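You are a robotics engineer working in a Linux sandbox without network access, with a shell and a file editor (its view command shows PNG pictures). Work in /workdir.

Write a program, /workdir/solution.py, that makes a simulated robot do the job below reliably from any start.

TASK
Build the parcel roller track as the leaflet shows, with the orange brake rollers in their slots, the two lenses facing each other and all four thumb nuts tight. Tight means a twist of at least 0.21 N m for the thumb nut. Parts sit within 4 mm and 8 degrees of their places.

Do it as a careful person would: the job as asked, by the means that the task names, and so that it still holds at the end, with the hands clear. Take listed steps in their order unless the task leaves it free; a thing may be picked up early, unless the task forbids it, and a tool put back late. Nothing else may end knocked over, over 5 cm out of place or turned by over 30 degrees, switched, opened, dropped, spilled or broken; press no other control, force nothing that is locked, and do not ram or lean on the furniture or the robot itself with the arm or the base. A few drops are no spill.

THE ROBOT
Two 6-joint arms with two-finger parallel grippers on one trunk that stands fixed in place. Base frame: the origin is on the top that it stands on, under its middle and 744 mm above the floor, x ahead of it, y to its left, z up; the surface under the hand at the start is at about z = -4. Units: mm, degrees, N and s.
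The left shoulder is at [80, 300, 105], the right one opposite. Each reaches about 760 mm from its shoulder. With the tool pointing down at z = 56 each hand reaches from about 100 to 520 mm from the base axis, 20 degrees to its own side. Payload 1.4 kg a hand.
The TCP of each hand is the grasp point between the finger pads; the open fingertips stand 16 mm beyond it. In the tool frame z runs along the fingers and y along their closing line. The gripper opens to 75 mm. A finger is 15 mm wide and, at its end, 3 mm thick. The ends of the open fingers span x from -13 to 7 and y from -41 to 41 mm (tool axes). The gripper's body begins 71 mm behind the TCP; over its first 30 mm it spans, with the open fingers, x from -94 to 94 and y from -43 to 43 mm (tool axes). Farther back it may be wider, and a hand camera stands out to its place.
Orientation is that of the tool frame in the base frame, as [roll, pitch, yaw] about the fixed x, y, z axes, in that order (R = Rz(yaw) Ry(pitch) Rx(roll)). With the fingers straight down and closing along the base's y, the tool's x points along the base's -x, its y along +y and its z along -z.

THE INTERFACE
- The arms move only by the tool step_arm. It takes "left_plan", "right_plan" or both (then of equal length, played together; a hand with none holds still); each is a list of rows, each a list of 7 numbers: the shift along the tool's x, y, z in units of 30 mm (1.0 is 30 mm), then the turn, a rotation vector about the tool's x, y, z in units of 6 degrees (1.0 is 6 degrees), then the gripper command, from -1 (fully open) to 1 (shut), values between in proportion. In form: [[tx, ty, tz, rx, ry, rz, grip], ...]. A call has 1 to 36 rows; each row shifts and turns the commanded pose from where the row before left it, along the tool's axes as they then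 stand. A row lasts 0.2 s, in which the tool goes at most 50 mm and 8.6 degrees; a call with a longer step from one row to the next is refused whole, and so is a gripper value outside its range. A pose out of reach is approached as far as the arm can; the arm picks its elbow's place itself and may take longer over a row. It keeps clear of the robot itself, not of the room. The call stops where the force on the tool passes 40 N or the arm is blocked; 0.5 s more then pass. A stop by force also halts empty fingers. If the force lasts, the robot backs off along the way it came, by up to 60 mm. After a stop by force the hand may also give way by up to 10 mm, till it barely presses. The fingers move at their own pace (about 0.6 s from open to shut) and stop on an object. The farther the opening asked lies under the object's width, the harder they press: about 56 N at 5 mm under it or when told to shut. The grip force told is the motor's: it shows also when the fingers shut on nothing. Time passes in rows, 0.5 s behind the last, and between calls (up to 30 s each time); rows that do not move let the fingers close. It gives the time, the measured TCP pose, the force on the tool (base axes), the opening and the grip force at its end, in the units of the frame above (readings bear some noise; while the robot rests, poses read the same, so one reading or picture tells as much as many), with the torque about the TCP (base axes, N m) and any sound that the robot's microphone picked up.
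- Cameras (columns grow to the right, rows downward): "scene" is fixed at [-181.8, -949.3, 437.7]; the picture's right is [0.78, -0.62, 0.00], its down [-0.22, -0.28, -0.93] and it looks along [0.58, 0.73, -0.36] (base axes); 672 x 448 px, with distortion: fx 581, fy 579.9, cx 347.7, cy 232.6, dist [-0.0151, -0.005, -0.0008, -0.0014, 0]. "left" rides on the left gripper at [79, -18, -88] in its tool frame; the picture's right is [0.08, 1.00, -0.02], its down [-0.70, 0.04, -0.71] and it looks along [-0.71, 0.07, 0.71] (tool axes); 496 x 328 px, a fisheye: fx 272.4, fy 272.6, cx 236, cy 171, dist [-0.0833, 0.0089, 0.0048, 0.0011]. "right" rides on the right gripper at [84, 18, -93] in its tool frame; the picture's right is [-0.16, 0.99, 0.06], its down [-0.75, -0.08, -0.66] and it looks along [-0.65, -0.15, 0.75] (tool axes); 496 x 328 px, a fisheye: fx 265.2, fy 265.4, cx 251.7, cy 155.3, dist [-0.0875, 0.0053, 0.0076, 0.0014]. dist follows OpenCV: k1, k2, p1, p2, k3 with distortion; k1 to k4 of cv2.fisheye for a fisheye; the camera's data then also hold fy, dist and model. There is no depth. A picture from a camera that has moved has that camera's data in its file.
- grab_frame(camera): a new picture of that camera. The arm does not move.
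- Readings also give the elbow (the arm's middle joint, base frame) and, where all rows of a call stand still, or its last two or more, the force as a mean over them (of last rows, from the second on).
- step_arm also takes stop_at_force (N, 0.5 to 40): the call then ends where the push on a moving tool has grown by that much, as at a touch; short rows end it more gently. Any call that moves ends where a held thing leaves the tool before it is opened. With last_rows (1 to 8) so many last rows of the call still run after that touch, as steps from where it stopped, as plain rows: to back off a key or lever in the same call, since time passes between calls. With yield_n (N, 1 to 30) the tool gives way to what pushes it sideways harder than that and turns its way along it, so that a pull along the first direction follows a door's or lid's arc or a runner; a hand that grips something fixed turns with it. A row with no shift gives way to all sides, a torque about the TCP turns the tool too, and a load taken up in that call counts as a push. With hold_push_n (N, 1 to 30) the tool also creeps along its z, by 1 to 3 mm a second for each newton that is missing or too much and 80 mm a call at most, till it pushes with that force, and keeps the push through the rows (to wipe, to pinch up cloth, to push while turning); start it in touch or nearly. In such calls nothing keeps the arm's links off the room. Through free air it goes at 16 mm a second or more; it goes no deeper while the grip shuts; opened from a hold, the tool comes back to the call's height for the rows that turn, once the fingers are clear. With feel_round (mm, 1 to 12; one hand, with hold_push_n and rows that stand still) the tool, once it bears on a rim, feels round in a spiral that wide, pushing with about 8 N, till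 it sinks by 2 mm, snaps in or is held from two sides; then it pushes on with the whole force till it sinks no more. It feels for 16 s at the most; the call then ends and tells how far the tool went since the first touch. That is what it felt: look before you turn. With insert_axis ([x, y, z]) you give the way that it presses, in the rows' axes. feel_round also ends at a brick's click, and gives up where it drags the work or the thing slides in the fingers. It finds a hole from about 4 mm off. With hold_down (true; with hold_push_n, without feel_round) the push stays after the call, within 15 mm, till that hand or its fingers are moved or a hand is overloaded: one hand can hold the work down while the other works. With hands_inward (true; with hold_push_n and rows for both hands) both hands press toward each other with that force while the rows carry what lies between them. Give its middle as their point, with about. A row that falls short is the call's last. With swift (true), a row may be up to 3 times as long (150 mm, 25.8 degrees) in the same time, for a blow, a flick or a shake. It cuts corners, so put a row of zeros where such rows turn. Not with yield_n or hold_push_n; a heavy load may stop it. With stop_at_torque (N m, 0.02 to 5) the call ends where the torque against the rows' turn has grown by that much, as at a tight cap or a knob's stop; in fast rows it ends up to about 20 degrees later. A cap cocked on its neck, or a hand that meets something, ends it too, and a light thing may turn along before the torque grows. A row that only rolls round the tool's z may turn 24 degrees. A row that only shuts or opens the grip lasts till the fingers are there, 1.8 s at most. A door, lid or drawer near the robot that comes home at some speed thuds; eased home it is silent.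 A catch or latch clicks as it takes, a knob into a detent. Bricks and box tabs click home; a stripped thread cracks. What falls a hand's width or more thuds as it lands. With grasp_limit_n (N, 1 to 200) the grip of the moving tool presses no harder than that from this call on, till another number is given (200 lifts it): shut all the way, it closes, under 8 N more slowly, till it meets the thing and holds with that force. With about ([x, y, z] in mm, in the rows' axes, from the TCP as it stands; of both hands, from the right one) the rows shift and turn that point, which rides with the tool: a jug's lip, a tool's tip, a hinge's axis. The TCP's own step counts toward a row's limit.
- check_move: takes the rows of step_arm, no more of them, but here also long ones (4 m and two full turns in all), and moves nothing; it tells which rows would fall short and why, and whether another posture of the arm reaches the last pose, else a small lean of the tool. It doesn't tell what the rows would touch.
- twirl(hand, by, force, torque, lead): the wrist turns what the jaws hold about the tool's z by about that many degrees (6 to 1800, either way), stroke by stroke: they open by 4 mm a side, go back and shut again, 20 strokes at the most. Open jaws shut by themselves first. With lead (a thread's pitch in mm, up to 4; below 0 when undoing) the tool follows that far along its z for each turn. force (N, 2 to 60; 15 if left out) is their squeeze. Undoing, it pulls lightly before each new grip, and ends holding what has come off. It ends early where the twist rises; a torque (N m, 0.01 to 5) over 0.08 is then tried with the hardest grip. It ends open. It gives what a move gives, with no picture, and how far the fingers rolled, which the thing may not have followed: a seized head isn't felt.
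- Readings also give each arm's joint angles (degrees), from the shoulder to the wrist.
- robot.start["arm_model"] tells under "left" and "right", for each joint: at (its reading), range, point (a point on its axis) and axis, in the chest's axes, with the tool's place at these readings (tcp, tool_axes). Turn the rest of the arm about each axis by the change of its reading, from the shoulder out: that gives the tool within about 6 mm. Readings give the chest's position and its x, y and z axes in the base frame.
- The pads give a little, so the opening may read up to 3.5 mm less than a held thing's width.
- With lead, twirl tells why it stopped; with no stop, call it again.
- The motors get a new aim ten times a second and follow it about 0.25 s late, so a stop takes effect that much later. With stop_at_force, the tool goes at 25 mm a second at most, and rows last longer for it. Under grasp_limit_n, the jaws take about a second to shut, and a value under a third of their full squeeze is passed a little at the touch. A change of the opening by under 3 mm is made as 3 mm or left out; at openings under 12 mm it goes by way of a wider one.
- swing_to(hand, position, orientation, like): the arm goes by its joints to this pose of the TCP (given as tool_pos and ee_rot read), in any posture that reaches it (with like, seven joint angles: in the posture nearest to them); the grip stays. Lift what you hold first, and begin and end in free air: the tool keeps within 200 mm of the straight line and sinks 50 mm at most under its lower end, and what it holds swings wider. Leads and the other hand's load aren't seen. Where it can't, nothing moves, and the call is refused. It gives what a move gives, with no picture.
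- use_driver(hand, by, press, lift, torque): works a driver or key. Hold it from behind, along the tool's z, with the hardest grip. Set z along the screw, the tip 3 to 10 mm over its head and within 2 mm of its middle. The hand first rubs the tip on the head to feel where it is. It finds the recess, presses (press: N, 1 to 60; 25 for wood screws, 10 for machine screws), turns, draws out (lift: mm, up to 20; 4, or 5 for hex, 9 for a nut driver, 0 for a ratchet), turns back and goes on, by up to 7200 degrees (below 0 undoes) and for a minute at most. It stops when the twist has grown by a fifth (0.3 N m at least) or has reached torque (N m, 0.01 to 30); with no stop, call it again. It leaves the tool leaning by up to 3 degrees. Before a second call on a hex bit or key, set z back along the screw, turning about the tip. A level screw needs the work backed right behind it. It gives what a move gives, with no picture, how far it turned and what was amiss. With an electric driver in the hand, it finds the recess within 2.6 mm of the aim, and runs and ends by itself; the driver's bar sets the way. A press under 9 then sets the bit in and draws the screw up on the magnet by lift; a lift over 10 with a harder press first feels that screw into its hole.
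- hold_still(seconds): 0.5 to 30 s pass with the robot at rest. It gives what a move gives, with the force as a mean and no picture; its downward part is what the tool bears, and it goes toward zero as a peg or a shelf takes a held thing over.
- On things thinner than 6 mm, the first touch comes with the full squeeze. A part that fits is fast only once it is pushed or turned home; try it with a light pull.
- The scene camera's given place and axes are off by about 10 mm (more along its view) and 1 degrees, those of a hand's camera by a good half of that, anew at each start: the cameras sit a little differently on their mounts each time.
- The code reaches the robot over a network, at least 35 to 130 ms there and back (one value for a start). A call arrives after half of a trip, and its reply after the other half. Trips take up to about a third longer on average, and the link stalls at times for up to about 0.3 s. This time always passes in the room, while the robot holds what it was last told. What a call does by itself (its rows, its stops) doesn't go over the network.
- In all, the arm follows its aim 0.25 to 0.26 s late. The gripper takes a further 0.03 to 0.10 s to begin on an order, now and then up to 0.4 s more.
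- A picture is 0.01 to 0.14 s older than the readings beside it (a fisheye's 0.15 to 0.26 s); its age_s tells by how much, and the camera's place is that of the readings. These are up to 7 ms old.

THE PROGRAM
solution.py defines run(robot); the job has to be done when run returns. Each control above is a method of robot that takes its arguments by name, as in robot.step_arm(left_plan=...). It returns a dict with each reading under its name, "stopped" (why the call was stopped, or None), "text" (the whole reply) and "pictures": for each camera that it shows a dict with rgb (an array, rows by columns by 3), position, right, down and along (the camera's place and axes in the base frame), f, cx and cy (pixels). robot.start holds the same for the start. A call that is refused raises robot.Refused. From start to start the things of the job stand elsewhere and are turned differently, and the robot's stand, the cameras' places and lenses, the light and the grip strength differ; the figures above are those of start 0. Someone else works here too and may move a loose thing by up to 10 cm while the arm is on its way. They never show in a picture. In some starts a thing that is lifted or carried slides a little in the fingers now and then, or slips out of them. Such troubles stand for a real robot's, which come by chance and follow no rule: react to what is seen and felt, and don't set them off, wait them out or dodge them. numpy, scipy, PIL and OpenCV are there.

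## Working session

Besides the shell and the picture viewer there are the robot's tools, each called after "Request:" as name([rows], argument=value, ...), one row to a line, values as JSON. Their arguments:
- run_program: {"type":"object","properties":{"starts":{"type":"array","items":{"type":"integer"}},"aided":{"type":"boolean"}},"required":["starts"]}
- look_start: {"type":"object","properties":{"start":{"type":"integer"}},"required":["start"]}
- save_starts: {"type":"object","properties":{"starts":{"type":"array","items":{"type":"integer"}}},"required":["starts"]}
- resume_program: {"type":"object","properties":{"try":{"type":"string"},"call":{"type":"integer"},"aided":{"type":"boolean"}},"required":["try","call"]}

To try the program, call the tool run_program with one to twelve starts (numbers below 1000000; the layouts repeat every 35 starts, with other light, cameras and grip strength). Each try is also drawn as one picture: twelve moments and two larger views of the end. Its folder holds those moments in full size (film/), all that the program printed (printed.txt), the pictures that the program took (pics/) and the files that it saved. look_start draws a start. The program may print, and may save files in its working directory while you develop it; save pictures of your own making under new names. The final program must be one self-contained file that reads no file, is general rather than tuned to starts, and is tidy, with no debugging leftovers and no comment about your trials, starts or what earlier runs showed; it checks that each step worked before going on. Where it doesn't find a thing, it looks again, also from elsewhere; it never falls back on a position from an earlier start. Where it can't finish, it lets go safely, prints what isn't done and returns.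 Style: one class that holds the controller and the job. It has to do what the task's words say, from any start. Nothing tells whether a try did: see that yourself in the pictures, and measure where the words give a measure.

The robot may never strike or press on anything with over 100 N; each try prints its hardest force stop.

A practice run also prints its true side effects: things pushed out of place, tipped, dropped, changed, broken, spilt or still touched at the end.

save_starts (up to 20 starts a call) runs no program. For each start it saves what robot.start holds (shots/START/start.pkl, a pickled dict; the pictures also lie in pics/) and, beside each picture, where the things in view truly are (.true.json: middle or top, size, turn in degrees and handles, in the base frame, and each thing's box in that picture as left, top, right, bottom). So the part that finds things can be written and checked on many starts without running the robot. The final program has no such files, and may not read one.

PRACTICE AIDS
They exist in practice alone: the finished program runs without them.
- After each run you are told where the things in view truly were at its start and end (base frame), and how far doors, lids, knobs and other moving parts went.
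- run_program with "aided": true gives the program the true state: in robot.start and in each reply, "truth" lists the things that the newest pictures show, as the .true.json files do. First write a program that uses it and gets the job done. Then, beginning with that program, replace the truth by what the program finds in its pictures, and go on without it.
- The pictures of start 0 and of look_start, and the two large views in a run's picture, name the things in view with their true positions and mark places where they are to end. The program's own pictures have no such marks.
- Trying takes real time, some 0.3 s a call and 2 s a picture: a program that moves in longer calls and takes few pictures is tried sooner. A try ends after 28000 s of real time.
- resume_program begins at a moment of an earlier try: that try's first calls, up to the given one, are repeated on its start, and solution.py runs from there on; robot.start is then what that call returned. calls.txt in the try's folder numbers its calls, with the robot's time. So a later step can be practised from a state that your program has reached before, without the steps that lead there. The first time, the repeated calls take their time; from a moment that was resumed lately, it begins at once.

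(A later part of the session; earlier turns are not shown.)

Request:
run_program(starts=[790,3,8,14], aided=true)

```text
start 790: the program ran to its end; ended at 787 s after 388 calls; force stops 0; side effects: none; picture: runs/059_start790/film.png
truly, at the start (base frame, mm): track base middle [284.0, 184.0, 33.0], turned -81.0 degrees; slotted rail middle [458.0, 325.0, 10.0], turned -90.0 degrees; guide bar middle [517.0, 339.0, 3.0], turned -90.0 degrees; slotted rail middle [435.0, -47.0, 10.0], turned -88.0 degrees; guide bar middle [489.0, -98.0, 3.0], turned -88.0 degrees; roller middle [282.0, 601.0, 13.0], turned -75.0 degrees; roller middle [234.0, -247.0, 13.0], turned -88.0 degrees; roller middle [311.0, 493.0, 13.0], turned -75.0 degrees; roller middle [229.0, -81.0, 13.0], turned -88.0 degrees; brake roller middle [325.0, 438.0, 13.0], turned -75.0 degrees; roller middle [232.0, -193.0, 13.0], turned -88.0 degrees; brake roller middle [296.0, 547.0, 13.0], turned -75.0 degrees; roller middle [231.0, -137.0, 13.0], turned -88.0 degrees; end stop middle [264.0, -314.0, 35.0], turned -85.0 degrees; light sensor middle [154.0, 661.0, 18.0], turned -121.0 degrees; reflector middle [76.0, 593.0, 18.0], turned 129.0 degrees
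truly, at the end (base frame, mm): track base middle [284.0, 184.0, 33.0], turned -81.0 degrees; slotted rail middle [458.0, 325.0, 10.0], turned -90.0 degrees; guide bar middle [517.0, 339.0, 3.0], turned -90.0 degrees; slotted rail middle [435.0, -47.0, 10.0], turned -88.0 degrees; guide bar middle [489.0, -98.0, 3.0], turned -88.0 degrees; roller middle [282.0, 601.0, 13.0], turned -75.0 degrees; roller middle [234.0, -247.0, 13.0], turned -88.0 degrees; roller middle [311.0, 493.0, 13.0], turned -75.0 degrees; roller middle [229.0, -81.0, 13.0], turned -88.0 degrees; brake roller middle [325.0, 438.0, 13.0], turned -75.0 degrees; roller middle [232.0, -193.0, 13.0], turned -88.0 degrees; brake roller middle [296.0, 547.0, 13.0], turned -75.0 degrees; roller middle [231.0, -137.0, 13.0], turned -88.0 degrees; end stop middle [264.0, -314.0, 35.0], turned -85.0 degrees; light sensor middle [191.0, 350.0, 57.0], turned -81.0 degrees; reflector middle [323.0, 371.0, 57.0], turned -82.0 degrees
Mishap: the reflector isn't where it should be
Mishap: the sensor isn't where it should be
Mishap: the sensor can't be stood up
Mishap: the sensor can't be stood up
The track is built.

start 3: the program ran to its end; ended at 686 s after 347 calls; force stops 0; side effects: none; picture: runs/059_start3/film.png
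truly, at the start (base frame, mm): track base middle [333.0, 21.0, 36.0], turned -87.0 degrees; slotted rail middle [444.0, 193.0, 14.0], turned -79.0 degrees; guide bar middle [526.0, 238.0, 7.0], turned -94.0 degrees; slotted rail middle [484.0, -162.0, 14.0], turned -92.0 degrees; guide bar middle [533.0, -177.0, 7.0], turned -87.0 degrees; roller middle [256.0, 423.0, 16.0], turned -77.0 degrees; roller middle [357.0, -398.0, 16.0], turned -89.0 degrees; roller middle [282.0, 315.0, 16.0], turned -77.0 degrees; roller middle [355.0, -231.0, 16.0], turned -89.0 degrees; brake roller middle [294.0, 261.0, 16.0], turned -77.0 degrees; roller middle [356.0, -342.0, 16.0], turned -89.0 degrees; brake roller middle [269.0, 369.0, 16.0], turned -77.0 degrees; roller middle [356.0, -286.0, 16.0], turned -89.0 degrees; end stop middle [361.0, -486.0, 39.0], turned 103.0 degrees; light sensor middle [374.0, 496.0, 21.0], turned -64.0 degrees; reflector middle [199.0, 507.0, 21.0], turned -31.0 degrees
truly, at the end (base frame, mm): track base middle [333.0, 21.0, 36.0], turned -87.0 degrees; slotted rail middle [444.0, 193.0, 14.0], turned -79.0 degrees; guide bar middle [526.0, 238.0, 7.0], turned -94.0 degrees; slotted rail middle [484.0, -162.0, 14.0], turned -92.0 degrees; guide bar middle [533.0, -177.0, 7.0], turned -87.0 degrees; roller middle [256.0, 423.0, 16.0], turned -77.0 degrees; roller middle [357.0, -398.0, 16.0], turned -89.0 degrees; roller middle [282.0, 315.0, 16.0], turned -77.0 degrees; roller middle [355.0, -231.0, 16.0], turned -89.0 degrees; brake roller middle [294.0, 261.0, 16.0], turned -77.0 degrees; roller middle [356.0, -342.0, 16.0], turned -89.0 degrees; brake roller middle [269.0, 369.0, 16.0], turned -77.0 degrees; roller middle [356.0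, -286.0, 16.0], turned -89.0 degrees; end stop middle [361.0, -486.0, 39.0], turned 103.0 degrees; light sensor middle [258.0, 195.0, 61.0], turned -87.0 degrees; reflector middle [390.0, 202.0, 61.0], turned -87.0 degrees
Mishap: the reflector isn't where it should be
Mishap: the sensor isn't where it should be
The track is built.

start 8: the program ran to its end; ended at 809 s after 396 calls; force stops 0; side effects: none; picture: runs/059_start8/film.png
truly, at the start (base frame, mm): track base middle [294.0, -50.0, 38.0], turned -98.0 degrees; slotted rail middle [462.0, 183.0, 13.0], turned -94.0 degrees; guide bar middle [529.0, 227.0, 6.0], turned -101.0 degrees; slotted rail middle [407.0, -273.0, 13.0], turned -103.0 degrees; guide bar middle [457.0, -296.0, 6.0], turned -99.0 degrees; roller middle [313.0, 405.0, 16.0], turned -100.0 degrees; roller middle [235.0, -480.0, 16.0], turned -98.0 degrees; roller middle [291.0, 284.0, 16.0], turned -100.0 degrees; roller middle [260.0, -298.0, 16.0], turned -98.0 degrees; brake roller middle [280.0, 224.0, 16.0], turned -100.0 degrees; roller middle [243.0, -419.0, 16.0], turned -98.0 degrees; brake roller middle [302.0, 345.0, 16.0], turned -100.0 degrees; roller middle [251.0, -359.0, 16.0], turned -98.0 degrees; end stop middle [85.0, -542.0, 41.0], turned 65.0 degrees; light sensor middle [629.0, 262.0, 22.0], turned 180.0 degrees; reflector middle [249.0, 471.0, 22.0], turned 132.0 degrees
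truly, at the end (base frame, mm): track base middle [294.0, -50.0, 38.0], turned -98.0 degrees; slotted rail middle [462.0, 183.0, 13.0], turned -94.0 degrees; guide bar middle [529.0, 227.0, 6.0], turned -101.0 degrees; slotted rail middle [407.0, -273.0, 13.0], turned -103.0 degrees; guide bar middle [457.0, -296.0, 6.0], turned -99.0 degrees; roller middle [313.0, 405.0, 16.0], turned -100.0 degrees; roller middle [235.0, -480.0, 16.0], turned -98.0 degrees; roller middle [291.0, 284.0, 16.0], turned -100.0 degrees; roller middle [260.0, -298.0, 16.0], turned -98.0 degrees; brake roller middle [280.0, 224.0, 16.0], turned -100.0 degrees; roller middle [243.0, -419.0, 16.0], turned -98.0 degrees; brake roller middle [302.0, 345.0, 16.0], turned -100.0 degrees; roller middle [251.0, -359.0, 16.0], turned -98.0 degrees; end stop middle [85.0, -542.0, 41.0], turned 65.0 degrees; light sensor middle [248.0, 153.0, 65.0], turned -98.0 degrees; reflector middle [392.0, 134.0, 65.0], turned -98.0 degrees
Mishap: the reflector isn't where it should be
Mishap: the sensor isn't where it should be
The track is built.

start 14: the program ran to its end; ended at 654 s after 265 calls; force stops 0; side effects: none; picture: runs/059_start14/film.png
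truly, at the start (base frame, mm): track base middle [283.0, -13.0, 38.0], turned -104.0 degrees; slotted rail middle [481.0, 185.0, 13.0], turned -106.0 degrees; guide bar middle [529.0, 155.0, 5.0], turned -106.0 degrees; slotted rail middle [330.0, -317.0, 13.0], turned -105.0 degrees; guide bar middle [397.0, -323.0, 5.0], turned -113.0 degrees; roller middle [390.0, 412.0, 16.0], turned -106.0 degrees; roller middle [175.0, -434.0, 16.0], turned -104.0 degrees; roller middle [355.0, 293.0, 16.0], turned -106.0 degrees; roller middle [221.0, -254.0, 16.0], turned -104.0 degrees; brake roller middle [338.0, 234.0, 16.0], turned -106.0 degrees; roller middle [191.0, -374.0, 16.0], turned -104.0 degrees; brake roller middle [373.0, 352.0, 16.0], turned -106.0 degrees; roller middle [206.0, -314.0, 16.0], turned -104.0 degrees; end stop middle [16.0, -475.0, 41.0], turned 99.0 degrees; light sensor middle [446.0, 237.0, 21.0], turned 176.0 degrees; reflector middle [559.0, 421.0, 21.0], turned -142.0 degrees
truly, at the end (base frame, mm): track base middle [283.0, -13.0, 38.0], turned -104.0 degrees; slotted rail middle [481.0, 185.0, 13.0], turned -106.0 degrees; guide bar middle [529.0, 155.0, 5.0], turned -106.0 degrees; slotted rail middle [330.0, -317.0, 13.0], turned -105.0 degrees; guide bar middle [397.0, -323.0, 5.0], turned -113.0 degrees; roller middle [390.0, 412.0, 16.0], turned -106.0 degrees; roller middle [175.0, -434.0, 16.0], turned -104.0 degrees; roller middle [355.0, 293.0, 16.0], turned -106.0 degrees; roller middle [221.0, -254.0, 16.0], turned -104.0 degrees; brake roller middle [338.0, 234.0, 16.0], turned -106.0 degrees; roller middle [191.0, -374.0, 16.0], turned -104.0 degrees; brake roller middle [373.0, 352.0, 16.0], turned -106.0 degrees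; roller middle [206.0, -314.0, 16.0], turned -104.0 degrees; end stop middle [16.0, -475.0, 41.0], turned 99.0 degrees; light sensor middle [412.0, 242.0, 11.0], turned 164.0 degrees; reflector middle [403.0, 160.0, 65.0], turned -105.0 degrees
Mishap: the reflector isn't where it should be
Mishap: the sensor isn't where it should be
Mishap: the sensor can't be stood up
Mishap: the sensor can't be stood up
Mishap: the sensor can't be stood up
Mishap: the sensor can't be stood up
Mishap: the sensor can't be stood up
Mishap: the sensor can't be stood up
Mishap: the sensor can't be stood up
Mishap: the sensor can't be stood up
Mishap: the sensor can't be stood up
Mishap: the sensor can't be stood up
Mishap: the sensor can't be stood up
Not done: sensor
```

```bash
cd /workdir; ls; ls runs | tail -30; cp -r src tmp/src_v13; wc -l src/*; cat build.py
```

```text
build.py
dev
exp
old
pics
runs
shots
solution.py
src
start0
tmp
tools
054_start750
054_start759
055_start770
055_start772
055_start781
055_start785
055_start789
055_start790
055_start793
055_start794
055_start799
055_start800
055_start802
055_start803
056_start805
056_start816
056_start820
056_start824
056_start825
056_start828
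056_start834
056_start835
056_start837
056_start838
057_start824
058_start824
059_start14
059_start3
059_start790
059_start8
   278 src/00_head.py
    33 src/05_init.py
   174 src/10_model.py
   322 src/20_vision.py
   204 src/30_motion.py
   386 src/40_survey.py
   201 src/50_plan.py
   492 src/60_handle.py
    83 src/70_job.py
     8 src/90_run.py
  2181 total
import sys,glob,zlib,base64
s=''.join(open(f).read() for f in sorted(glob.glob('src/*.py')))
if sys.argv[1]=='final': s=''.join(l for l in s.splitlines(True) if not l.rstrip().endswith('# DEV'))
else: s+=''.join('\nimport io,zlib,base64\nCP=io.BytesIO(zlib.decompress(base64.b64decode(%r)))\n'%base64.b64encode(zlib.compress(open(n,'rb').read())) for n in sys.argv[1:] if n.endswith('.pkl'))+''.join(open(f'dev/{n}.py').read() for n in ['common']+sys.argv[1:] if not n.endswith('.pkl'))
compile(s,'solution.py','exec');open('solution.py','w').write(s)
```

```bash
cd /workdir; for d in runs/059_start*; do echo $d; grep -n -E "foot|== tip|Mishap|stood" $d/say.txt | cut -c1-200 | head -60; done
```

```text
runs/059_start14
55:211 foot 0.76 0.66 [-0.08  0.11  0.32 -0.04  0.    0.28 -0.26 -0.08  0.17]
56:211 TROUBLE the sensor can't be stood up
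57:216 foot 0.79 0.8 [-0.6   0.    0.3  -0.55  0.13  0.38 -0.79 -0.05  0.28]
58:216 TROUBLE the sensor can't be stood up
59:221 foot 0.76 0.69 [ 0.61  0.08  0.37 -0.69  0.    0.26 -0.48 -0.36 -0.14]
60:221 TROUBLE the sensor can't be stood up
61:226 foot 0.91 0.86 [-0.43  0.    0.34 -0.36  0.04  0.37 -0.4  -0.    0.11]
62:226 TROUBLE the sensor can't be stood up
63:231 foot 0.93 0.89 [-0.2   0.    0.44 -0.22  0.03  0.45 -0.41 -0.06  0.29]
64:231 TROUBLE the sensor can't be stood up
65:236 foot 0.93 0.72 [-0.32  0.    0.36 -0.37  0.04  0.37 -0.4  -0.06  0.15]
66:236 TROUBLE the sensor can't be stood up
67:241 foot 0.89 0.83 [-0.22  0.    0.33 -0.14  0.    0.35 -0.24 -0.11  0.29]
68:241 TROUBLE the sensor can't be stood up
69:246 foot 0.89 0.84 [-0.24  0.08  0.29 -0.16  0.    0.37 -0.38 -0.07  0.23]
70:246 TROUBLE the sensor can't be stood up
71:251 foot 0.91 0.88 [-0.36  0.04  0.36 -0.31  0.    0.4  -0.25 -0.06  0.15]
72:251 TROUBLE the sensor can't be stood up
73:256 foot 0.9 0.88 [-0.27  0.    0.43 -0.25  0.    0.42 -0.41 -0.11  0.31]
74:256 TROUBLE the sensor can't be stood up
75:261 foot 0.97 0.68 [ 0.33 -0.14  0.38 -0.37  0.    0.28 -0.36 -0.1   0.2 ]
76:261 TROUBLE the sensor can't be stood up
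runs/059_start3
runs/059_start790
34:231 foot 0.97 -0.71 [ 0.01 -0.01  0.   -0.16  0.    0.02 -0.08 -0.05  0.14]
35:231 == tip reflector left 6.72 [ 0.79  0.   -0.61] [ 98.58 582.69] [168.49  -5.68]
60:318 foot 0.86 -0.63 [-0.18  0.04 -0.07 -0.13  0.    0.07 -0.18  0.03  0.16]
61:318 TROUBLE the sensor can't be stood up
62:323 foot 0.94 0.72 [-0.17  0.02  0.08 -0.12  0.    0.11 -0.36  0.   -0.11]
63:323 TROUBLE the sensor can't be stood up
64:328 foot 0.8 0.66 [-0.22  0.    0.04 -0.16 -0.02  0.09 -0.21  0.03  0.09]
65:328 == tip sensor left 8.57 [ 0.71 -0.   -0.71] [142.89 651.85] [203.21 462.11]
runs/059_start8
36:239 foot 1.0 -0.69 [-0.08  0.04  0.09 -0.   -0.15  0.   -0.2   0.04  0.09]
37:239 == tip reflector left 12.45 [ 0.81  0.   -0.59] [223.37 489.04] [148.44  51.39]
```

```bash
cd /workdir; cat src/00_head.py src/05_init.py src/40_survey.py
```

```text
"""Builds the parcel roller track with two soft arms and their hand cameras.

The program keeps one Kalman filter over the arms' calibration, the kit's size and every part's pose. Each picture
updates it by fitting the outlines of the parts' models to the edges seen. All moves are aimed in that estimate.
Lengths are in mm and angles in degrees.
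"""
from contextlib import contextmanager, suppress
from functools import cache
from itertools import islice, product
from operator import attrgetter

import cv2
import numpy as np
from scipy.optimize import linear_sum_assignment
from scipy.spatial import ConvexHull
from scipy.spatial.transform import Rotation


class Record:
    """Named values."""

    def __init__(self, **values):
        vars(self).update(values)


HANDS = ("left", "right")
OTHER = {"left": "right", "right": "left"}
SIDE = {"left": 1, "right": -1}

# The arm: each joint's offset from the one before and its axis, then the TCP's offset from the last joint.
LINKS = np.array([[0, 0, 0], [20, 0, 105], [0, 0, 264], [-60, 0, 245], [0, 0, 74], [0, 0, 0]], float)
AXES = np.eye(3)[[2, 1, 1, 1, 0, 2]]
TCP = np.array([44, 0, 166.3])
LIMITS = np.array([[-144, -80, 26, -85, -75, -115], [144, 112, 168, 85.5, 75, 115]])
WEIGHTS = [(1, 13.7, (0, 0, 130)), (2, 9.8, (-50, 0, 120)), (3, 4.9, (0, 0, 55)), (5, 9.8, (10, 0, 55))]
SAG = np.array([0, 0.045, 0.02, 0.42, 0.6, 0.85])  # degrees that a link droops under each N m
PLAY = np.array([0.22, 0.06, 0.04, 0.05, 0.10, 0.10])  # how far a link trails its motor
GIVE = np.degrees(1 / np.array([80, 80, 80, 10, 10, 10]))  # degrees that a motor yields to each N m
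FRICTION = np.array([0.44, 0.36, 0.36, 0.76, 0.66, 0.82])  # how far an unloaded motor trails its command
DRAG = np.array([0, 0.12, 0.125, 0.4, 0.6, 0.6])  # how much farther under each N m
JERK = np.array([0.08, 0.18, 0.22, 0.16, 0.10, 0.14])  # by how much a joint that moves misses its aim
SLACK = np.array([0.10, 0.08, 0.08, 0.15, 0.15, 0.20])  # what the calibration leaves unexplained
REST = {hand: np.array([15.0 * SIDE[hand], -33, 76, 78, 0, 0]) for hand in HANDS}
# The left arm's postures for looking over the bench, with the camera on one side of the fingers and then on the other.
SWEEP = np.array([[swing, 0, 85, 77, 36 * way, -96 * way]
                  for way, swings in ((1, (-45, -20, 10, 35, 60)), (-1, (80, 50, 20, -10, -40, -65, -90))) for swing in swings])
# Where on the base plate the left hand looks to calibrate itself, from how far, how steeply and toward which bearing.
CLOSE_VIEWS = ((0, 330, 55, -45), (-150, 200, 60, -60), (-260, 200, 80, 30), (-200, 170, 35, -20), (-100, 200, 85, 0))
FULL_OPENING = 75.0
PADS = np.array([0, 0, 10.0])  # the middle of what the fingertips touch, in the tool's frame
TILTS = np.r_[-55.5:-42:1.5, -42:42:6, 42:56:1.5]  # of the fingers against a part's upright
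# A finger's cross sections: z, its thickness at the front, the x and thickness of its ridge, the x of its back edge.
FINGER = ((16, 2.5, 0, 2.7, -4.5), (0, 7, -5, 7.3, -16), (-20, 13.5, -15, 18, -40), (-40, 21, -27, 35, -71),
          (-56, 26, -35, 44, -90), (-80, 26, -35, 44, -90))
# Boxes round the arm, by the frame that they ride on: -1 is the foot, 0 to 5 the joints, 6 the tool.
HULL = {-1: [((-45, 55), (-42, 42), (0, 140)), ((-38, 38), (-102, 102), (0, 8))],
        1: [((-36, 36), (-42, 42), (-35, 300))],
        2: [((-92, -28), (-36, 36), (-10, 280))],
        3: [((-85, 30), (-32, 32), (0, 108))],
        6: [((-75, -13), (-31, 31), (-170, -100)), ((-94, 6), (-48, 48), (-100, -66))]}
# The zones round its foot that the robot keeps a hand out of, each as the corners of a core and the distance from it.
GUARD = (((0, -72, 0), (0, 72, 35), 47), ((0, 0, 0), (0, 0, 103), 67))

# The kit at size 1, in the base plate's frame: x along the arrow, z up from the bench. Its loose parts lie within
# the spread of the plate's middle.
KIT = Record(plate=12.0, stud_x=156.0, stud_y=69.0, stud_r=4.0, stud_top=81.0, thread=66.0, post_x=-185.0, post_y=69.0,
             post_w=5.0, post_top=62.0, pocket_x=186.0, pocket_top=32.0, pocket_in_x=5.8, pocket_in_y=51.8,
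             pocket_out_x=8.8, pocket_out_y=54.6, tail=-80.2, neck=39.6, tip=80.8, shaft=7.3, barb=21.7,
             pitch=36.0, slot=4.15, slot_floor=21.0, chamfer=2.4, axis=38.0, hole=4.4, barrel=57.3, axle=3.2, lens_z=36.5,
             lens_r=8.3, spread=590.0)
# The tips of the studs and of the posts.
TIPS = np.array([(x, side * y, z) for side in (-1, 1) for x, y, z in (
    (KIT.stud_x, KIT.stud_y, KIT.stud_top), (-KIT.stud_x, KIT.stud_y, KIT.stud_top), (KIT.post_x, KIT.post_y, KIT.post_top))])
# How each part is held and put in: its width and the height of the grip on it, how far the fingertips reach beyond that,
# the grip's turns about z and shifts along x, the turns about z and about x that leave the part the same, how far it sinks
# onto its seat, and its weight in N.
FITS = {kind: Record(width=width, height=height, depth=depth, sides=sides, shifts=shifts, yaws=yaws, spins=spins, entry=entry,
                     weight=weight)
        for kinds, width, height, depth, sides, shifts, yaws, spins, entry, weight in (
            (["rail"], 18, 17, 12, [0], (0, -36, 36, -72, 72), (0, 180), [0], 69, 2.7),
            (["bar"], 18, 13, 6, [0], range(-90, 91, 30), (0, 180), [0], 35, 1.3),
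            (["fallen rail"], 34, 11, 7, (0, 180), (72, -108), [0], [0], 0, 2.7),
            (["fallen bar"], 20, 11, 7, (0, 180), (80, -110), [0], [0], 0, 1.3),
            (["roller", "brake"], 28, 0, 6, [0], (0, -15, 15), (0, 180), (0, -10, 10, -20, 20), 22, 0.6),
            (["nut"], 27.5, 11, 7, [0], [0], range(0, 360, 15), [0], 14, 0.1),
            (["sensor", "reflector"], 24, 36, 9, range(0, 360, 45), [0], [0], [0], 22, 0.3),
            (["stop"], 8, 60, 11, [0], (0, -20, 20), (0, 180), [0], 20, 0.7)) for kind in kinds}
# How each part shows from above: how many there are, the pictures' layer and the contrast that counts as faint in it, the
# heights at which it shows, how high its origin lies, half its length, and the turn after which it looks the same.
SIGNS = {kind: Record(count=count, layer=layer, faint=faint, levels=levels, lift=lift, reach=reach, period=period)
         for kind, count, layer, faint, levels, lift, reach, period in (
             ("base", 1, "yellow", 0.15, [12.05], 0, 82, 360),
             ("rail", 2, "bright", 0.08, [33], 0, 170, 180),
             ("bar", 2, "green", 0.12, [14], 0, 170, 180),
             ("fallen rail", 0, "bright", 0.08, [17], 0, 170, 180),
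             ("fallen bar", 0, "green", 0.12, [14], 0, 170, 180),
             ("roller", 6, "blue", 0.15, [25], 20.3, 60, 180),
             ("brake", 2, "orange", 0.25, [25], 20.3, 60, 180),
             ("sensor", 1, "yellow", 0.2, [8, 44], 0, 17, 90),
             ("reflector", 1, "red", 0.2, [8, 46], 0, 17, 90),
             ("fallen sensor", 0, "yellow", 0.2, [4, 22], 0, 28, 180),
             ("fallen reflector", 0, "red", 0.2, [4, 22], 0, 28, 180),
             ("stop", 1, "dark", 0.08, [32, 52, 72], 5.7, 50, 180),
             ("nut", 4, "dark", 0.1, [13], 0, 14, 1))}
# A nut: how high over its seat the thread takes, its pitch, how far the fingers open round it, their squeeze in N while it
# runs down, and the twists in N m that the wrist reads, friction included, when it is snug and when it is tight.
NUT = Record(start=7.0, pitch=1.25, spare=16.0, squeeze=24, snug=0.25, tight=0.5)
RACKS = {"roller": (44, 24, 9), "brake": (44, 24, 9), "stop": (33, 24, 27)}  # half length, half width and height
BEAMS, ROLLERS = ("rail", "bar", "fallen rail", "fallen bar"), ("roller", "brake")
BLOCKS, UPRIGHTS = ("sensor", "reflector"), ("sensor", "reflector", "stop")
FALLEN = {kind: "fallen " + kind for kind in ("rail", "bar", *BLOCKS)}  # a part on its side counts as a kind of its own
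MEETING = np.array([[190, -130, 140], [420, 130, 300]])  # the space in which one hand passes a part to the other
# The leaflet at width 1: its height, its lean, and the middle and the scale of its view from above.
LEAFLET = Record(height=0.722, lean=30.0, plan=(0, -0.315, 0.116), scale=0.000728)
CREASE = 0.75  # the cosine under which two faces meet in an edge that shows
CELL = 2.5  # of the maps of the bench
MIDDLE, BENCH = ((60, 540), (-400, 440)), ((-150, 850), (-900, 850))
HUES = {"red": (0, 15), "orange": (23, 17), "yellow": (50, 20), "green": (125, 55), "blue": (218, 30)}  # middle and spread
SHADES = {"hole": 0.1, "dark": 0.65, "plate": 0.7, "bench": 1.0, "rail": 1.5, "steel": 1.6, "shank": 0.8, "white": 2.0,
          "red": 0.7, "orange": 0.9, "yellow": 1.3, "green": 0.6, "blue": 0.8, "wood": 0.6, "arm": 0.4}
CLEAREST_FIRST = ["base", "roller", "bar", "brake", "sensor", "reflector", "rail", *FALLEN.values(), "stop", "nut"]
TONES = list(HUES) + [tone for tone in SHADES if tone not in HUES]


def rot(vector):
    return cv2.Rodrigues(np.radians(np.asarray(vector, float)))[0]


def rotvec(matrix):
    return Rotation.from_matrix(matrix).as_rotvec(degrees=True)


def pose(place=(0, 0, 0), turn=None):
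    result = np.eye(4)
    result[:3, 3] = place
    if turn is not None:
        result[:3, :3] = turn
    return result


def nudge(delta):
    return pose(delta[:3], rot(delta[3:6]))


def inverse(frame):
    return pose(-frame[:3, :3].T @ frame[:3, 3], frame[:3, :3].T)


def apply(frame, points):
    shift = frame[:3, 3] if frame.ndim == 2 else frame[:, None, :3, 3]
    return np.asarray(points, float) @ frame[..., :3, :3].swapaxes(-1, -2) + shift


def unit(vectors):
    return vectors / (np.linalg.norm(vectors, axis=-1, keepdims=True) + 1e-12)


def wrap(angle, period=360.0):
    return (angle + period / 2) % period - period / 2


def yaw_of(frame):
    return np.degrees(np.arctan2(frame[1, 0], frame[0, 0]))


def adjoint(frame):
    """Takes a small shift and turn along a frame's own axes to the same motion in the axes that it is given in."""
    turn, (x, y, z) = frame[:3, :3], np.radians(frame[:3, 3])
    result = np.zeros((6, 6))
    result[:3, :3] = result[3:, 3:] = turn
    result[:3, 3:] = np.array([[0, -z, y], [z, 0, -x], [-y, x, 0]]) @ turn
    return result


def box(xs, ys, zs):
    return np.array(list(product(xs, ys, zs)), float)


def can(radius, ends, at=(0, 0, 0), axis=2, sides=20):
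    angles = np.arange(sides) * 2 * np.pi / sides
    radius *= 1 + (np.pi / sides) ** 2 / 4
    points = [(radius * np.cos(angle), radius * np.sin(angle), end) for end in ends for angle in angles]
    return np.roll(points, axis + 1, axis=1) + at


def mesh(solids):
    """Faces and edges of a shape made of convex solids, each given as (tone, corner points)."""
    planes, owners, edges, first = [], [], [], 0
    for number, (_, points) in enumerate(solids):
        hull = ConvexHull(points)
        _, keep, face = np.unique(hull.equations.round(4) + 0.0, axis=0, return_index=True, return_inverse=True)
        face = face.ravel() + len(planes)
        for own, (corners, neighbours) in enumerate(zip(hull.simplices + first, hull.neighbors)):
            edges += [(corners[k - 2], corners[k - 1], face[own], face[other])
                      for k, other in enumerate(neighbours) if face[own] < face[other]]
        planes += list(hull.equations[keep])
        owners += [number] * len(keep)
        first += len(points)
    planes, owners, edges = np.array(planes), np.array(owners), np.array(edges)
    corners = np.vstack([points for _, points in solids])
    return Record(corners=corners, planes=planes, owners=owners, edges=edges,
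                  starts=np.searchsorted(owners, np.arange(len(solids))),
                  tones=np.array([TONES.index(tone) for tone, _ in solids])[owners],
                  sharp=(planes[edges[:, 2], :3] * planes[edges[:, 3], :3]).sum(1) < CREASE,
                  low=corners.min(0), high=corners.max(0))


def lattice(low, high, step):
    return box(*(np.linspace(a, b, int((b - a) / step) + 2) for a, b in zip(low, high)))


def distance_to(shape, points):
    """How far points lie outside a shape at the least; negative inside."""
    flat, least = points.reshape(-1, 3).T, np.inf
    for planes in np.split(shape.planes, shape.starts[1:]):
        least = np.minimum(least, (planes[:, :3] @ flat + planes[:, 3:]).max(0))
    return least.reshape(points.shape[:-1])


def finger_sections(opening):
    """The corners of both fingers' cross sections from tip to root, in the tool's frame."""
    return np.array([[[(x, side * (opening / 2 + y), z) for x, y in ((7.5, 0), (7.5, front), (ridge, thick), (back, 2), (back, 0))]
                      for z, front, ridge, thick, back in FINGER] for side in (-1, 1)])


@cache
def finger_mesh(opening):
    return mesh([("arm", part.reshape(-1, 3)) for finger in finger_sections(opening) for part in (finger[:3], finger[2:])])


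def toppled(kind, size=1.0):
    """The pose of a part's own frame in the frame that it has when fallen."""
    if kind in BLOCKS:
        return pose(size * np.array([-25, 0, 12]), rot([0, 90, 0]))
    return pose(size * np.array([0, FITS[FALLEN[kind]].width, FITS[kind].width]) / 2, rot([90, 0, 0]))


def kit_solids(k=KIT):
    """The parts' shapes at size 1. Their origins lie in the middle of the underside, a roller's on its axis."""
    skin = 0.1
    base = [("plate", box((-200, 200), (-90, 90), (0, k.plate))),
            ("yellow", box((k.tail, k.neck), (-k.shaft, k.shaft), (k.plate, k.plate + skin))),
            ("yellow", np.vstack([box([k.neck], (-k.barb, k.barb), (k.plate, k.plate + skin)),
                                  box([k.tip], [0], (k.plate, k.plate + skin))])),
            ("plate", box((k.pocket_x - k.pocket_out_x, k.pocket_x + k.pocket_out_x),
                          (-k.pocket_out_y, k.pocket_out_y), (k.plate, k.pocket_top))),
            ("hole", box((k.pocket_x - k.pocket_in_x, k.pocket_x + k.pocket_in_x),
                         (-k.pocket_in_y, k.pocket_in_y), (k.pocket_top, k.pocket_top + skin)))]
    for x, y in product((-k.stud_x, k.stud_x), (-k.stud_y, k.stud_y)):
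        base += [("shank", can(k.stud_r, (k.plate, k.thread), (x, y, 0), sides=12)),
                 ("steel", np.vstack([can(k.stud_r, (k.thread, k.stud_top - 1.5), (x, y, 0), sides=12),
                                      can(k.stud_r - 1, [k.stud_top], (x, y, 0), sides=12)]))]
    for tone, y in (("red", k.post_y), ("yellow", -k.post_y)):
        wide, narrow = (-k.post_w, k.post_w), (1.2 - k.post_w, k.post_w - 1.2)
        base.append((tone, np.vstack([box(wide, wide, (k.plate, k.post_top - 3)),
                                      box(narrow, narrow, [k.post_top])]) + (k.post_x, y, 0)))
    slots = (np.arange(8) - 3.5) * k.pitch
    rail = [("rail", box((-170, 170), (-9, 9), (0, k.slot_floor)))]
    for span in np.column_stack([[-170, *slots + k.slot], [*slots - k.slot, 170]]):
        crown = span + k.chamfer * np.array([1, -1]) * (np.abs(span) < 170)
        rail.append(("rail", np.vstack([box(span, (-9, 9), (k.slot_floor, 34 - k.chamfer)), box(crown, (-9, 9), [34])])))
< truncated lines 262-434 >
...ht(self, shot, thing, point, ray):
        """Notes that a point of a thing lies on a ray of the camera."""
        seen = apply(inverse(self.where(self.arm[shot.hand].camera)) @ self.where(thing), point)
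        across = np.linalg.svd([ray])[2][1:]
        self.observe(across @ adjoint(pose(-seen))[:3] @ self.seen_slopes(shot, thing)[:6], -across @ seen, [4, 4])

    def new_part(self, kind, local):
        return self.new_thing(kind, None, local, np.add(self.lying(kind), self.propped(kind, local) * np.array([3, 3, 4, 5, 1.5, 1])))

    @staticmethod
    def propped(kind, local):
        """Whether a loose part at a pose lies on something other than the bench or its rack."""
        return local[2, 3] > SIGNS[kind].lift + 4

    def dropped(self, kind, local):
        """Where a part comes to rest from over a level pose: pitched so that its middle lies lowest on what is under it."""
        shape, levels, slopes = self.meshes[kind], np.arange(60.0), np.linspace(-0.4, 0.4, 161)
        xs = self.size * np.linspace(shape.low[0], shape.high[0], 40)
        solid = self.distances(apply(pose([0, 0, -local[2, 3]]) @ local, box(xs, [0], levels))).reshape(len(xs), -1) < 0
        middles = ((solid * levels).max(1) - np.outer(slopes, xs)).max(1)
        pitch = np.degrees(np.arctan(slopes[middles.argmin()]))
        return pose([*local[:2, 3], middles.min() - shape.low[2] * self.size], local[:3, :3] @ rot([0, -pitch, 0]))

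    def lying(self, kind, spread=5.0):
        """The doubt in the pose of a part that lies on the bench or in its rack."""
        turn = min(np.degrees(spread / self.meshes[kind].high[0]), SIGNS[kind].period / 8)
        return [spread, spread, 0.1 * spread * (SIGNS[kind].lift > 0), 0, 0, turn]

    def find(self, shots, kinds, area, count, least=0.07):
        """Adds the parts of some kinds that the pictures show in an area, up to a given number, and returns them.

        Once the work has begun, a part may have dropped anywhere. A fallen part may face either way.
        """
        self.prepare(shots)
        known, trials, found = (self.mean, self.cov, self.parts), [], []

        def trial(kind, fit, local):
            self.parts = self.parts + [self.new_part(kind, local)]
            share = self.review(shots, self.parts[-1])
            self.mean, self.cov, self.parts = known
            return Record(score=fit * share ** 2, kind=kind, local=local)

        def lies(kind, local):
            turns = [pose(turn=rot([0, 0, yaw])) for yaw in {0, 180 * (kind in FALLEN.values())}]
            return [lie @ turn for lie in ([local, self.dropped(kind, local)] if self.steps else [local]) for turn in turns]

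        for kind in kinds:
            trials += [max((trial(kind, fit, lie) for lie in lies(kind, local)), key=attrgetter("score"))
                       for fit, local in self.candidates(shots, kind, area, count + 10) if fit > 0.25]
        self.trials = trials  # DEV
        self.say("find", [(best.kind, round(float(best.score), 2)) for best in sorted(trials, key=attrgetter("score"))[::-1][:count + 1]])  # DEV
        for best in sorted(trials, key=attrgetter("score"), reverse=True)[:count]:
            if best.score > least:
                found.append(self.new_part(best.kind, best.local))
                self.parts.append(found[-1])
                self.review(shots, found[-1], most=7)
        return found

    def find_leaflet(self, shots, near):
        """Finds a leaning sheet by its light rim, near a pose. Returns its pose scaled by its width, or None."""
        run, ones = np.linspace(0.04, 0.96, 12), np.ones(12)
        rim = np.column_stack([np.zeros(48), np.r_[run, run, ones, 0 * ones] - 0.5, np.r_[0 * ones, ones, run, run] * LEAFLET.height])
        outward = np.repeat([[0, 0, -1], [0, 0, 1], [0, 1, 0], [0, -1, 0]], 12, 0)

        def sheet(x, y, yaw, width):
            return pose([x, y, 2], width * rot([0, 0, yaw]) @ rot([0, LEAFLET.lean, 0]))

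        guess, spread = [*near[:2, 3], yaw_of(near), 415], np.array([40, 55, 4, 15])
        for gap in np.geomspace(0.04, 0.005, 10):
            trials = guess + spread * self.random.normal(size=(500, 4))
            sheets = np.array([sheet(*trial) for trial in trials])
            inner, outer = (self.gather(shots, "bright", apply(sheets, rim + side * gap * outward)) for side in (-1, 1))
            contrasts = np.clip(inner - outer, -0.3, 0.5).mean(1)
            best = trials[np.argsort(-contrasts)[:30]]
            guess, spread = best.mean(0), 1.2 * best.std(0)
        self.say("leaflet", guess, contrasts.max())  # DEV
        if contrasts.max() < 0.08:
            return None
        corners = apply(sheet(*guess), box([0], (-0.5, 0.5), (0, LEAFLET.height)))
        self.furnish(np.vstack([corners, corners * (1, 1, 0)]))
        return sheet(*guess)

    def furnish(self, corners, tone="arm"):
        self.furniture.append(Record(kind=tone, parent=None, mesh=mesh([(tone, corners)])))

    def find_leaflets(self, shots):
        """Maps the robot's mast, the leaflet beyond the base plate and any that stands next to it. Returns the first."""
        self.furniture = []
        self.furnish(np.vstack([can(60, (0, 120), sides=8), box((-250, -30), (-30, 30), [500])]))
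        self.prepare(shots)
        sheet = self.find_leaflet(shots, self.where(self.base) @ pose([0, 260, 0], rot([0, 0, 90])))
        if sheet is None:
            raise Trouble("the leaflet isn't seen")
        self.find_leaflet(shots, pose(-800 * unit(sheet[:3, 1])) @ sheet)
        return sheet

    def find_racks(self, shots, sheet):
        """Maps the racks under the kit's parts. Wood beyond the kit is the end of a rack of other work, with tall parts in it."""
        self.prepare(shots)
        places, along = self.grid(BENCH, 15.0), pose(self.where(self.base)[:3, 3] * (1, 1, 0), rot([0, 0, yaw_of(sheet)]))
        wood = cv2.blur(self.gather(shots, "orange", places), (3, 3)) > 0.09
        wood &= np.linalg.norm(places - along[:3, 3], axis=2) > KIT.spread
        for part in self.parts:
            frame = self.where(part)
            if part.kind not in (*BEAMS, "nut"):
                wood[self.covers(part.mesh, frame, self.size, places, 35)] = False
            if part.kind in RACKS:
                (x, y, z), frame[2, 3] = RACKS[part.kind], 0
                self.furnish(apply(frame, self.size * box((-x, x), (-y, y), (0, z))), "wood")
        count, labels = cv2.connectedComponents(wood.astype(np.uint8))
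        for label in range(1, count):
            patch = apply(inverse(along), places[labels == label])
            if len(patch) * CELL ** 2 > 300:
                end = box(*zip(patch.min(0) - (22, 0, 15), patch.max(0) + (22, 0, 120)))
                self.furnish(apply(along, np.vstack([end, end + (0, np.sign(end[0, 1]) * 250, 0)])), "wood")

    def read_leaflet(self, shots, sheet):
        """The slots that the leaflet's view from above gives to the brake rollers, counted along the arrow."""
        xs = np.arange(-200, 201, 2.0)
        strip = apply(sheet, LEAFLET.plan + LEAFLET.scale * np.dstack(np.broadcast_arrays(0, -xs, np.arange(-40, 41, 10)[:, None])))
        blue, orange = (self.gather(shots, layer, strip).mean(0) for layer in ("blue", "orange"))
        blue, orange = blue / max(blue.max(), 0.1), orange / max(orange.max(), 0.1)
        slots = (np.arange(8) - 3.5) * KIT.pitch + np.arange(-30, 31, 2)[:, None]
        slots = slots[np.interp(slots[..., None] + np.arange(-12, 13, 4), xs, blue + orange).sum((1, 2)).argmax()]
        brakes = np.flatnonzero(np.interp(slots, xs, orange - blue) > 0)
        self.say("slots", slots[0], np.interp(slots, xs, orange - blue))  # DEV
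        if len(brakes) != SIGNS["brake"].count:
            raise Trouble("the leaflet can't be read")
        return brakes

    def sweep(self):
        """Pictures of the whole bench from high above."""
        shots = []
        for hand in HANDS:
            self.rest(hand)
        for hand, side in SIDE.items():
            self.set_grip(hand, 2, wait=False)
            for posture in SWEEP * (side, 1, 1, 1, side, side):
                self.travel(hand, posture)
                shots.append(shot := self.snap(hand))
                shot.layers = {name: layer.astype(np.float16) for name, layer in shot.layers.items()}
            self.rest(hand)
        return shots

    def view(self, hands, target, distance, elevation, bearings=(), focus=None):
        """Looks at a point with the first of some hands that can. Returns the picture, or None."""
        for hand in hands:
            posture = self.viewpoint(hand, target, distance, elevation, bearings)
            if posture is not None and (path := self.route(hand, posture)) is not None:
                self.travel(hand, posture, path)
                return self.look(hand, focus)
        return None

    @staticmethod
    def nearer(point):
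        return HANDS if point[1] > 0 else HANDS[::-1]

    def calibrate(self):
        """Looks at the base plate from near by, with the wrists bent many ways."""
        self.cov *= 4
        for hand, side in SIDE.items():
            for x, distance, elevation, azimuth in CLOSE_VIEWS:
                self.view([hand], apply(self.where(self.base), [x * side, 0, 20]), distance, elevation, [azimuth * side])
                self.say("calibrate", hand, self.base.share, self.mean[:2] * (100, 1), np.sqrt(np.diag(self.cov)[:2]) * (100, 1))  # DEV
            self.rest(hand)

    def survey(self):
        """Finds the parts and what stands round them, and reads the leaflet."""
        shots = self.sweep()
        self.find_base(shots)
        brake_slots = self.read_leaflet(shots, sheet := self.find_leaflets(shots))
        for kind, sign in SIGNS.items():
            if kind != "base" and sign.count:
                self.find(shots, [kind], BENCH, sign.count)
        self.find_racks(shots, sheet)
        self.calibrate()
        self.find_racks(shots, self.find_leaflets(shots))
        self.extent = np.array([self.where(part)[:2, 3] for part in self.parts] + [arm.foot[:2] for arm in self.arm.values()])
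        self.steps = self.seats(brake_slots)

    def follow_base(self, hand):
        """Judges by the hand's last picture whether the base plate has been moved, and if so, finds it again from above."""

        def share():
            seen = [part for part in self.parts if self.base in (part, part.parent) and part.share is not None]
            return (sum(part.share * part.points for part in seen) + 20) / (sum(part.points for part in seen) + 40)

        self.note("assembly", share=share())  # DEV
        if share() > 0.3:
            return
        self.say("BASE LOST", share())  # DEV
        before = self.where(self.base)
        for bearing in (0, -60, 60, 0):
            if shot := self.view([OTHER[hand]], before[:3, 3], 380, 60, [bearing]):
                self.rematch(shot, self.base, (0, 4, 10) + (20, 35, 50) * 5)
                self.look(shot.hand)
                self.say("refound", share(), self.moved(self.base, before))  # DEV
                if share() > 0.45:
                    break
        if share() < 0.45 or self.moved(self.base, before) > 4:
            raise Trouble("the base plate has been moved")

    def moved(self, part, before):
        """How far either end of a part lies from where it did at an earlier pose."""
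        return np.linalg.norm(apply(self.where(part) - before, self.ends(part)), axis=1).max()

    def lose(self, part, why="isn't where it should be"):
        """Forgets where a part was thought to be."""
        self.last_seen[part.kind.removeprefix("fallen ")] = self.where(part)[:3, 3]
        self.parts.remove(part)
        if part.parent in HANDS:
            self.arm[part.parent].held = None
        for seat in sum(self.steps, []):
            if seat.part is part:
                seat.part, seat.done = None, False
        raise Trouble(f"the {part.kind} {why}")

    def search_for(self, kind, count):
        """Looks for missing parts: round the place where one was last seen, else all over the bench.

        A fallen rail or block is told by its outline, a fallen bar only by its width between the fingers.
        """
        kinds = [kind, FALLEN[kind]] if kind in ("rail", *BLOCKS) else [kind]
        if kind in self.last_seen:
            x, y, _ = place = self.last_seen.pop(kind) * (1, 1, 0)
            self.rest(self.nearer(place)[1])
            shots = [self.view(self.nearer(place), place, 330, 70, [azimuth]) for azimuth in (-70, 0, 70)]
            area = [(middle - 330, middle + 330) for middle in (x, y)]
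            if any(shots) and self.find([shot for shot in shots if shot], kinds, area, count, least=0.2):
                return
        self.find(self.sweep(), kinds, BENCH, count)

    def find_foot(self, block):
        """Looks at an end of a fallen block and turns its model the right way round: the foot has a dark socket."""
        for distance in (170, 170, 220, 220, 270, 270):
            middle, heading = apply(self.where(block), [0, 0, 12]), yaw_of(self.where(block))
            if (shot := self.view(self.nearer(middle), middle, distance, 35, [heading, heading + 180], block)) and block.share:
                frame = inverse(self.where(self.arm[shot.hand].camera)) @ self.where(block)
                facing = unit(inverse(frame)[:3, 3])[0]
                face = self.size * box([25 * np.sign(facing)], (-8.5, 0, 8.5), (3.5, 12, 20.5))
                light = self.sample(shot, "light", self.project(shot.lens, apply(frame, face))[None])[0]
                self.say("foot", block.share, facing, light - np.median(light))  # DEV
                if abs(facing) > 0.5:
                    if (light[4] < np.median(light) - 0.15) == (facing > 0):
                        self.turn_model(block, 180)
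                    return
        self.lose(block, "can't be seen from either end")

    def turn_model(self, part, yaw):
        local = part.local @ nudge(self.mean[part.delta]) @ pose(turn=rot([0, 0, yaw]))
        self.attach(part, None, local, self.lying(part.kind, 1.0))

    def face_lens(self, block):
        """Looks round the sensor or the reflector till its lens's side is known, and turns its model that way."""
        for distance in (170, 170, 170, 230, 230, 230, 200, 200):
            second, best = np.argsort(block.sides)[-2:]
            if min(block.sides[best], 3) - block.sides[second] > 1.5 and block.sides[best] > -0.4:
                self.turn_model(block, 90 * best)
                block.sides = np.roll(block.sides, -best)
                return
            frame, side = self.where(block), np.argmax(block.sides + self.random.normal(0, 0.3, 4))
            middle = apply(frame, [0, 0, KIT.lens_z])
            self.view(self.nearer(middle), middle, distance, 40, [yaw_of(frame) + 90 * side + 180], block)
            self.say("lens", side, block.share, block.sides)  # DEV
```

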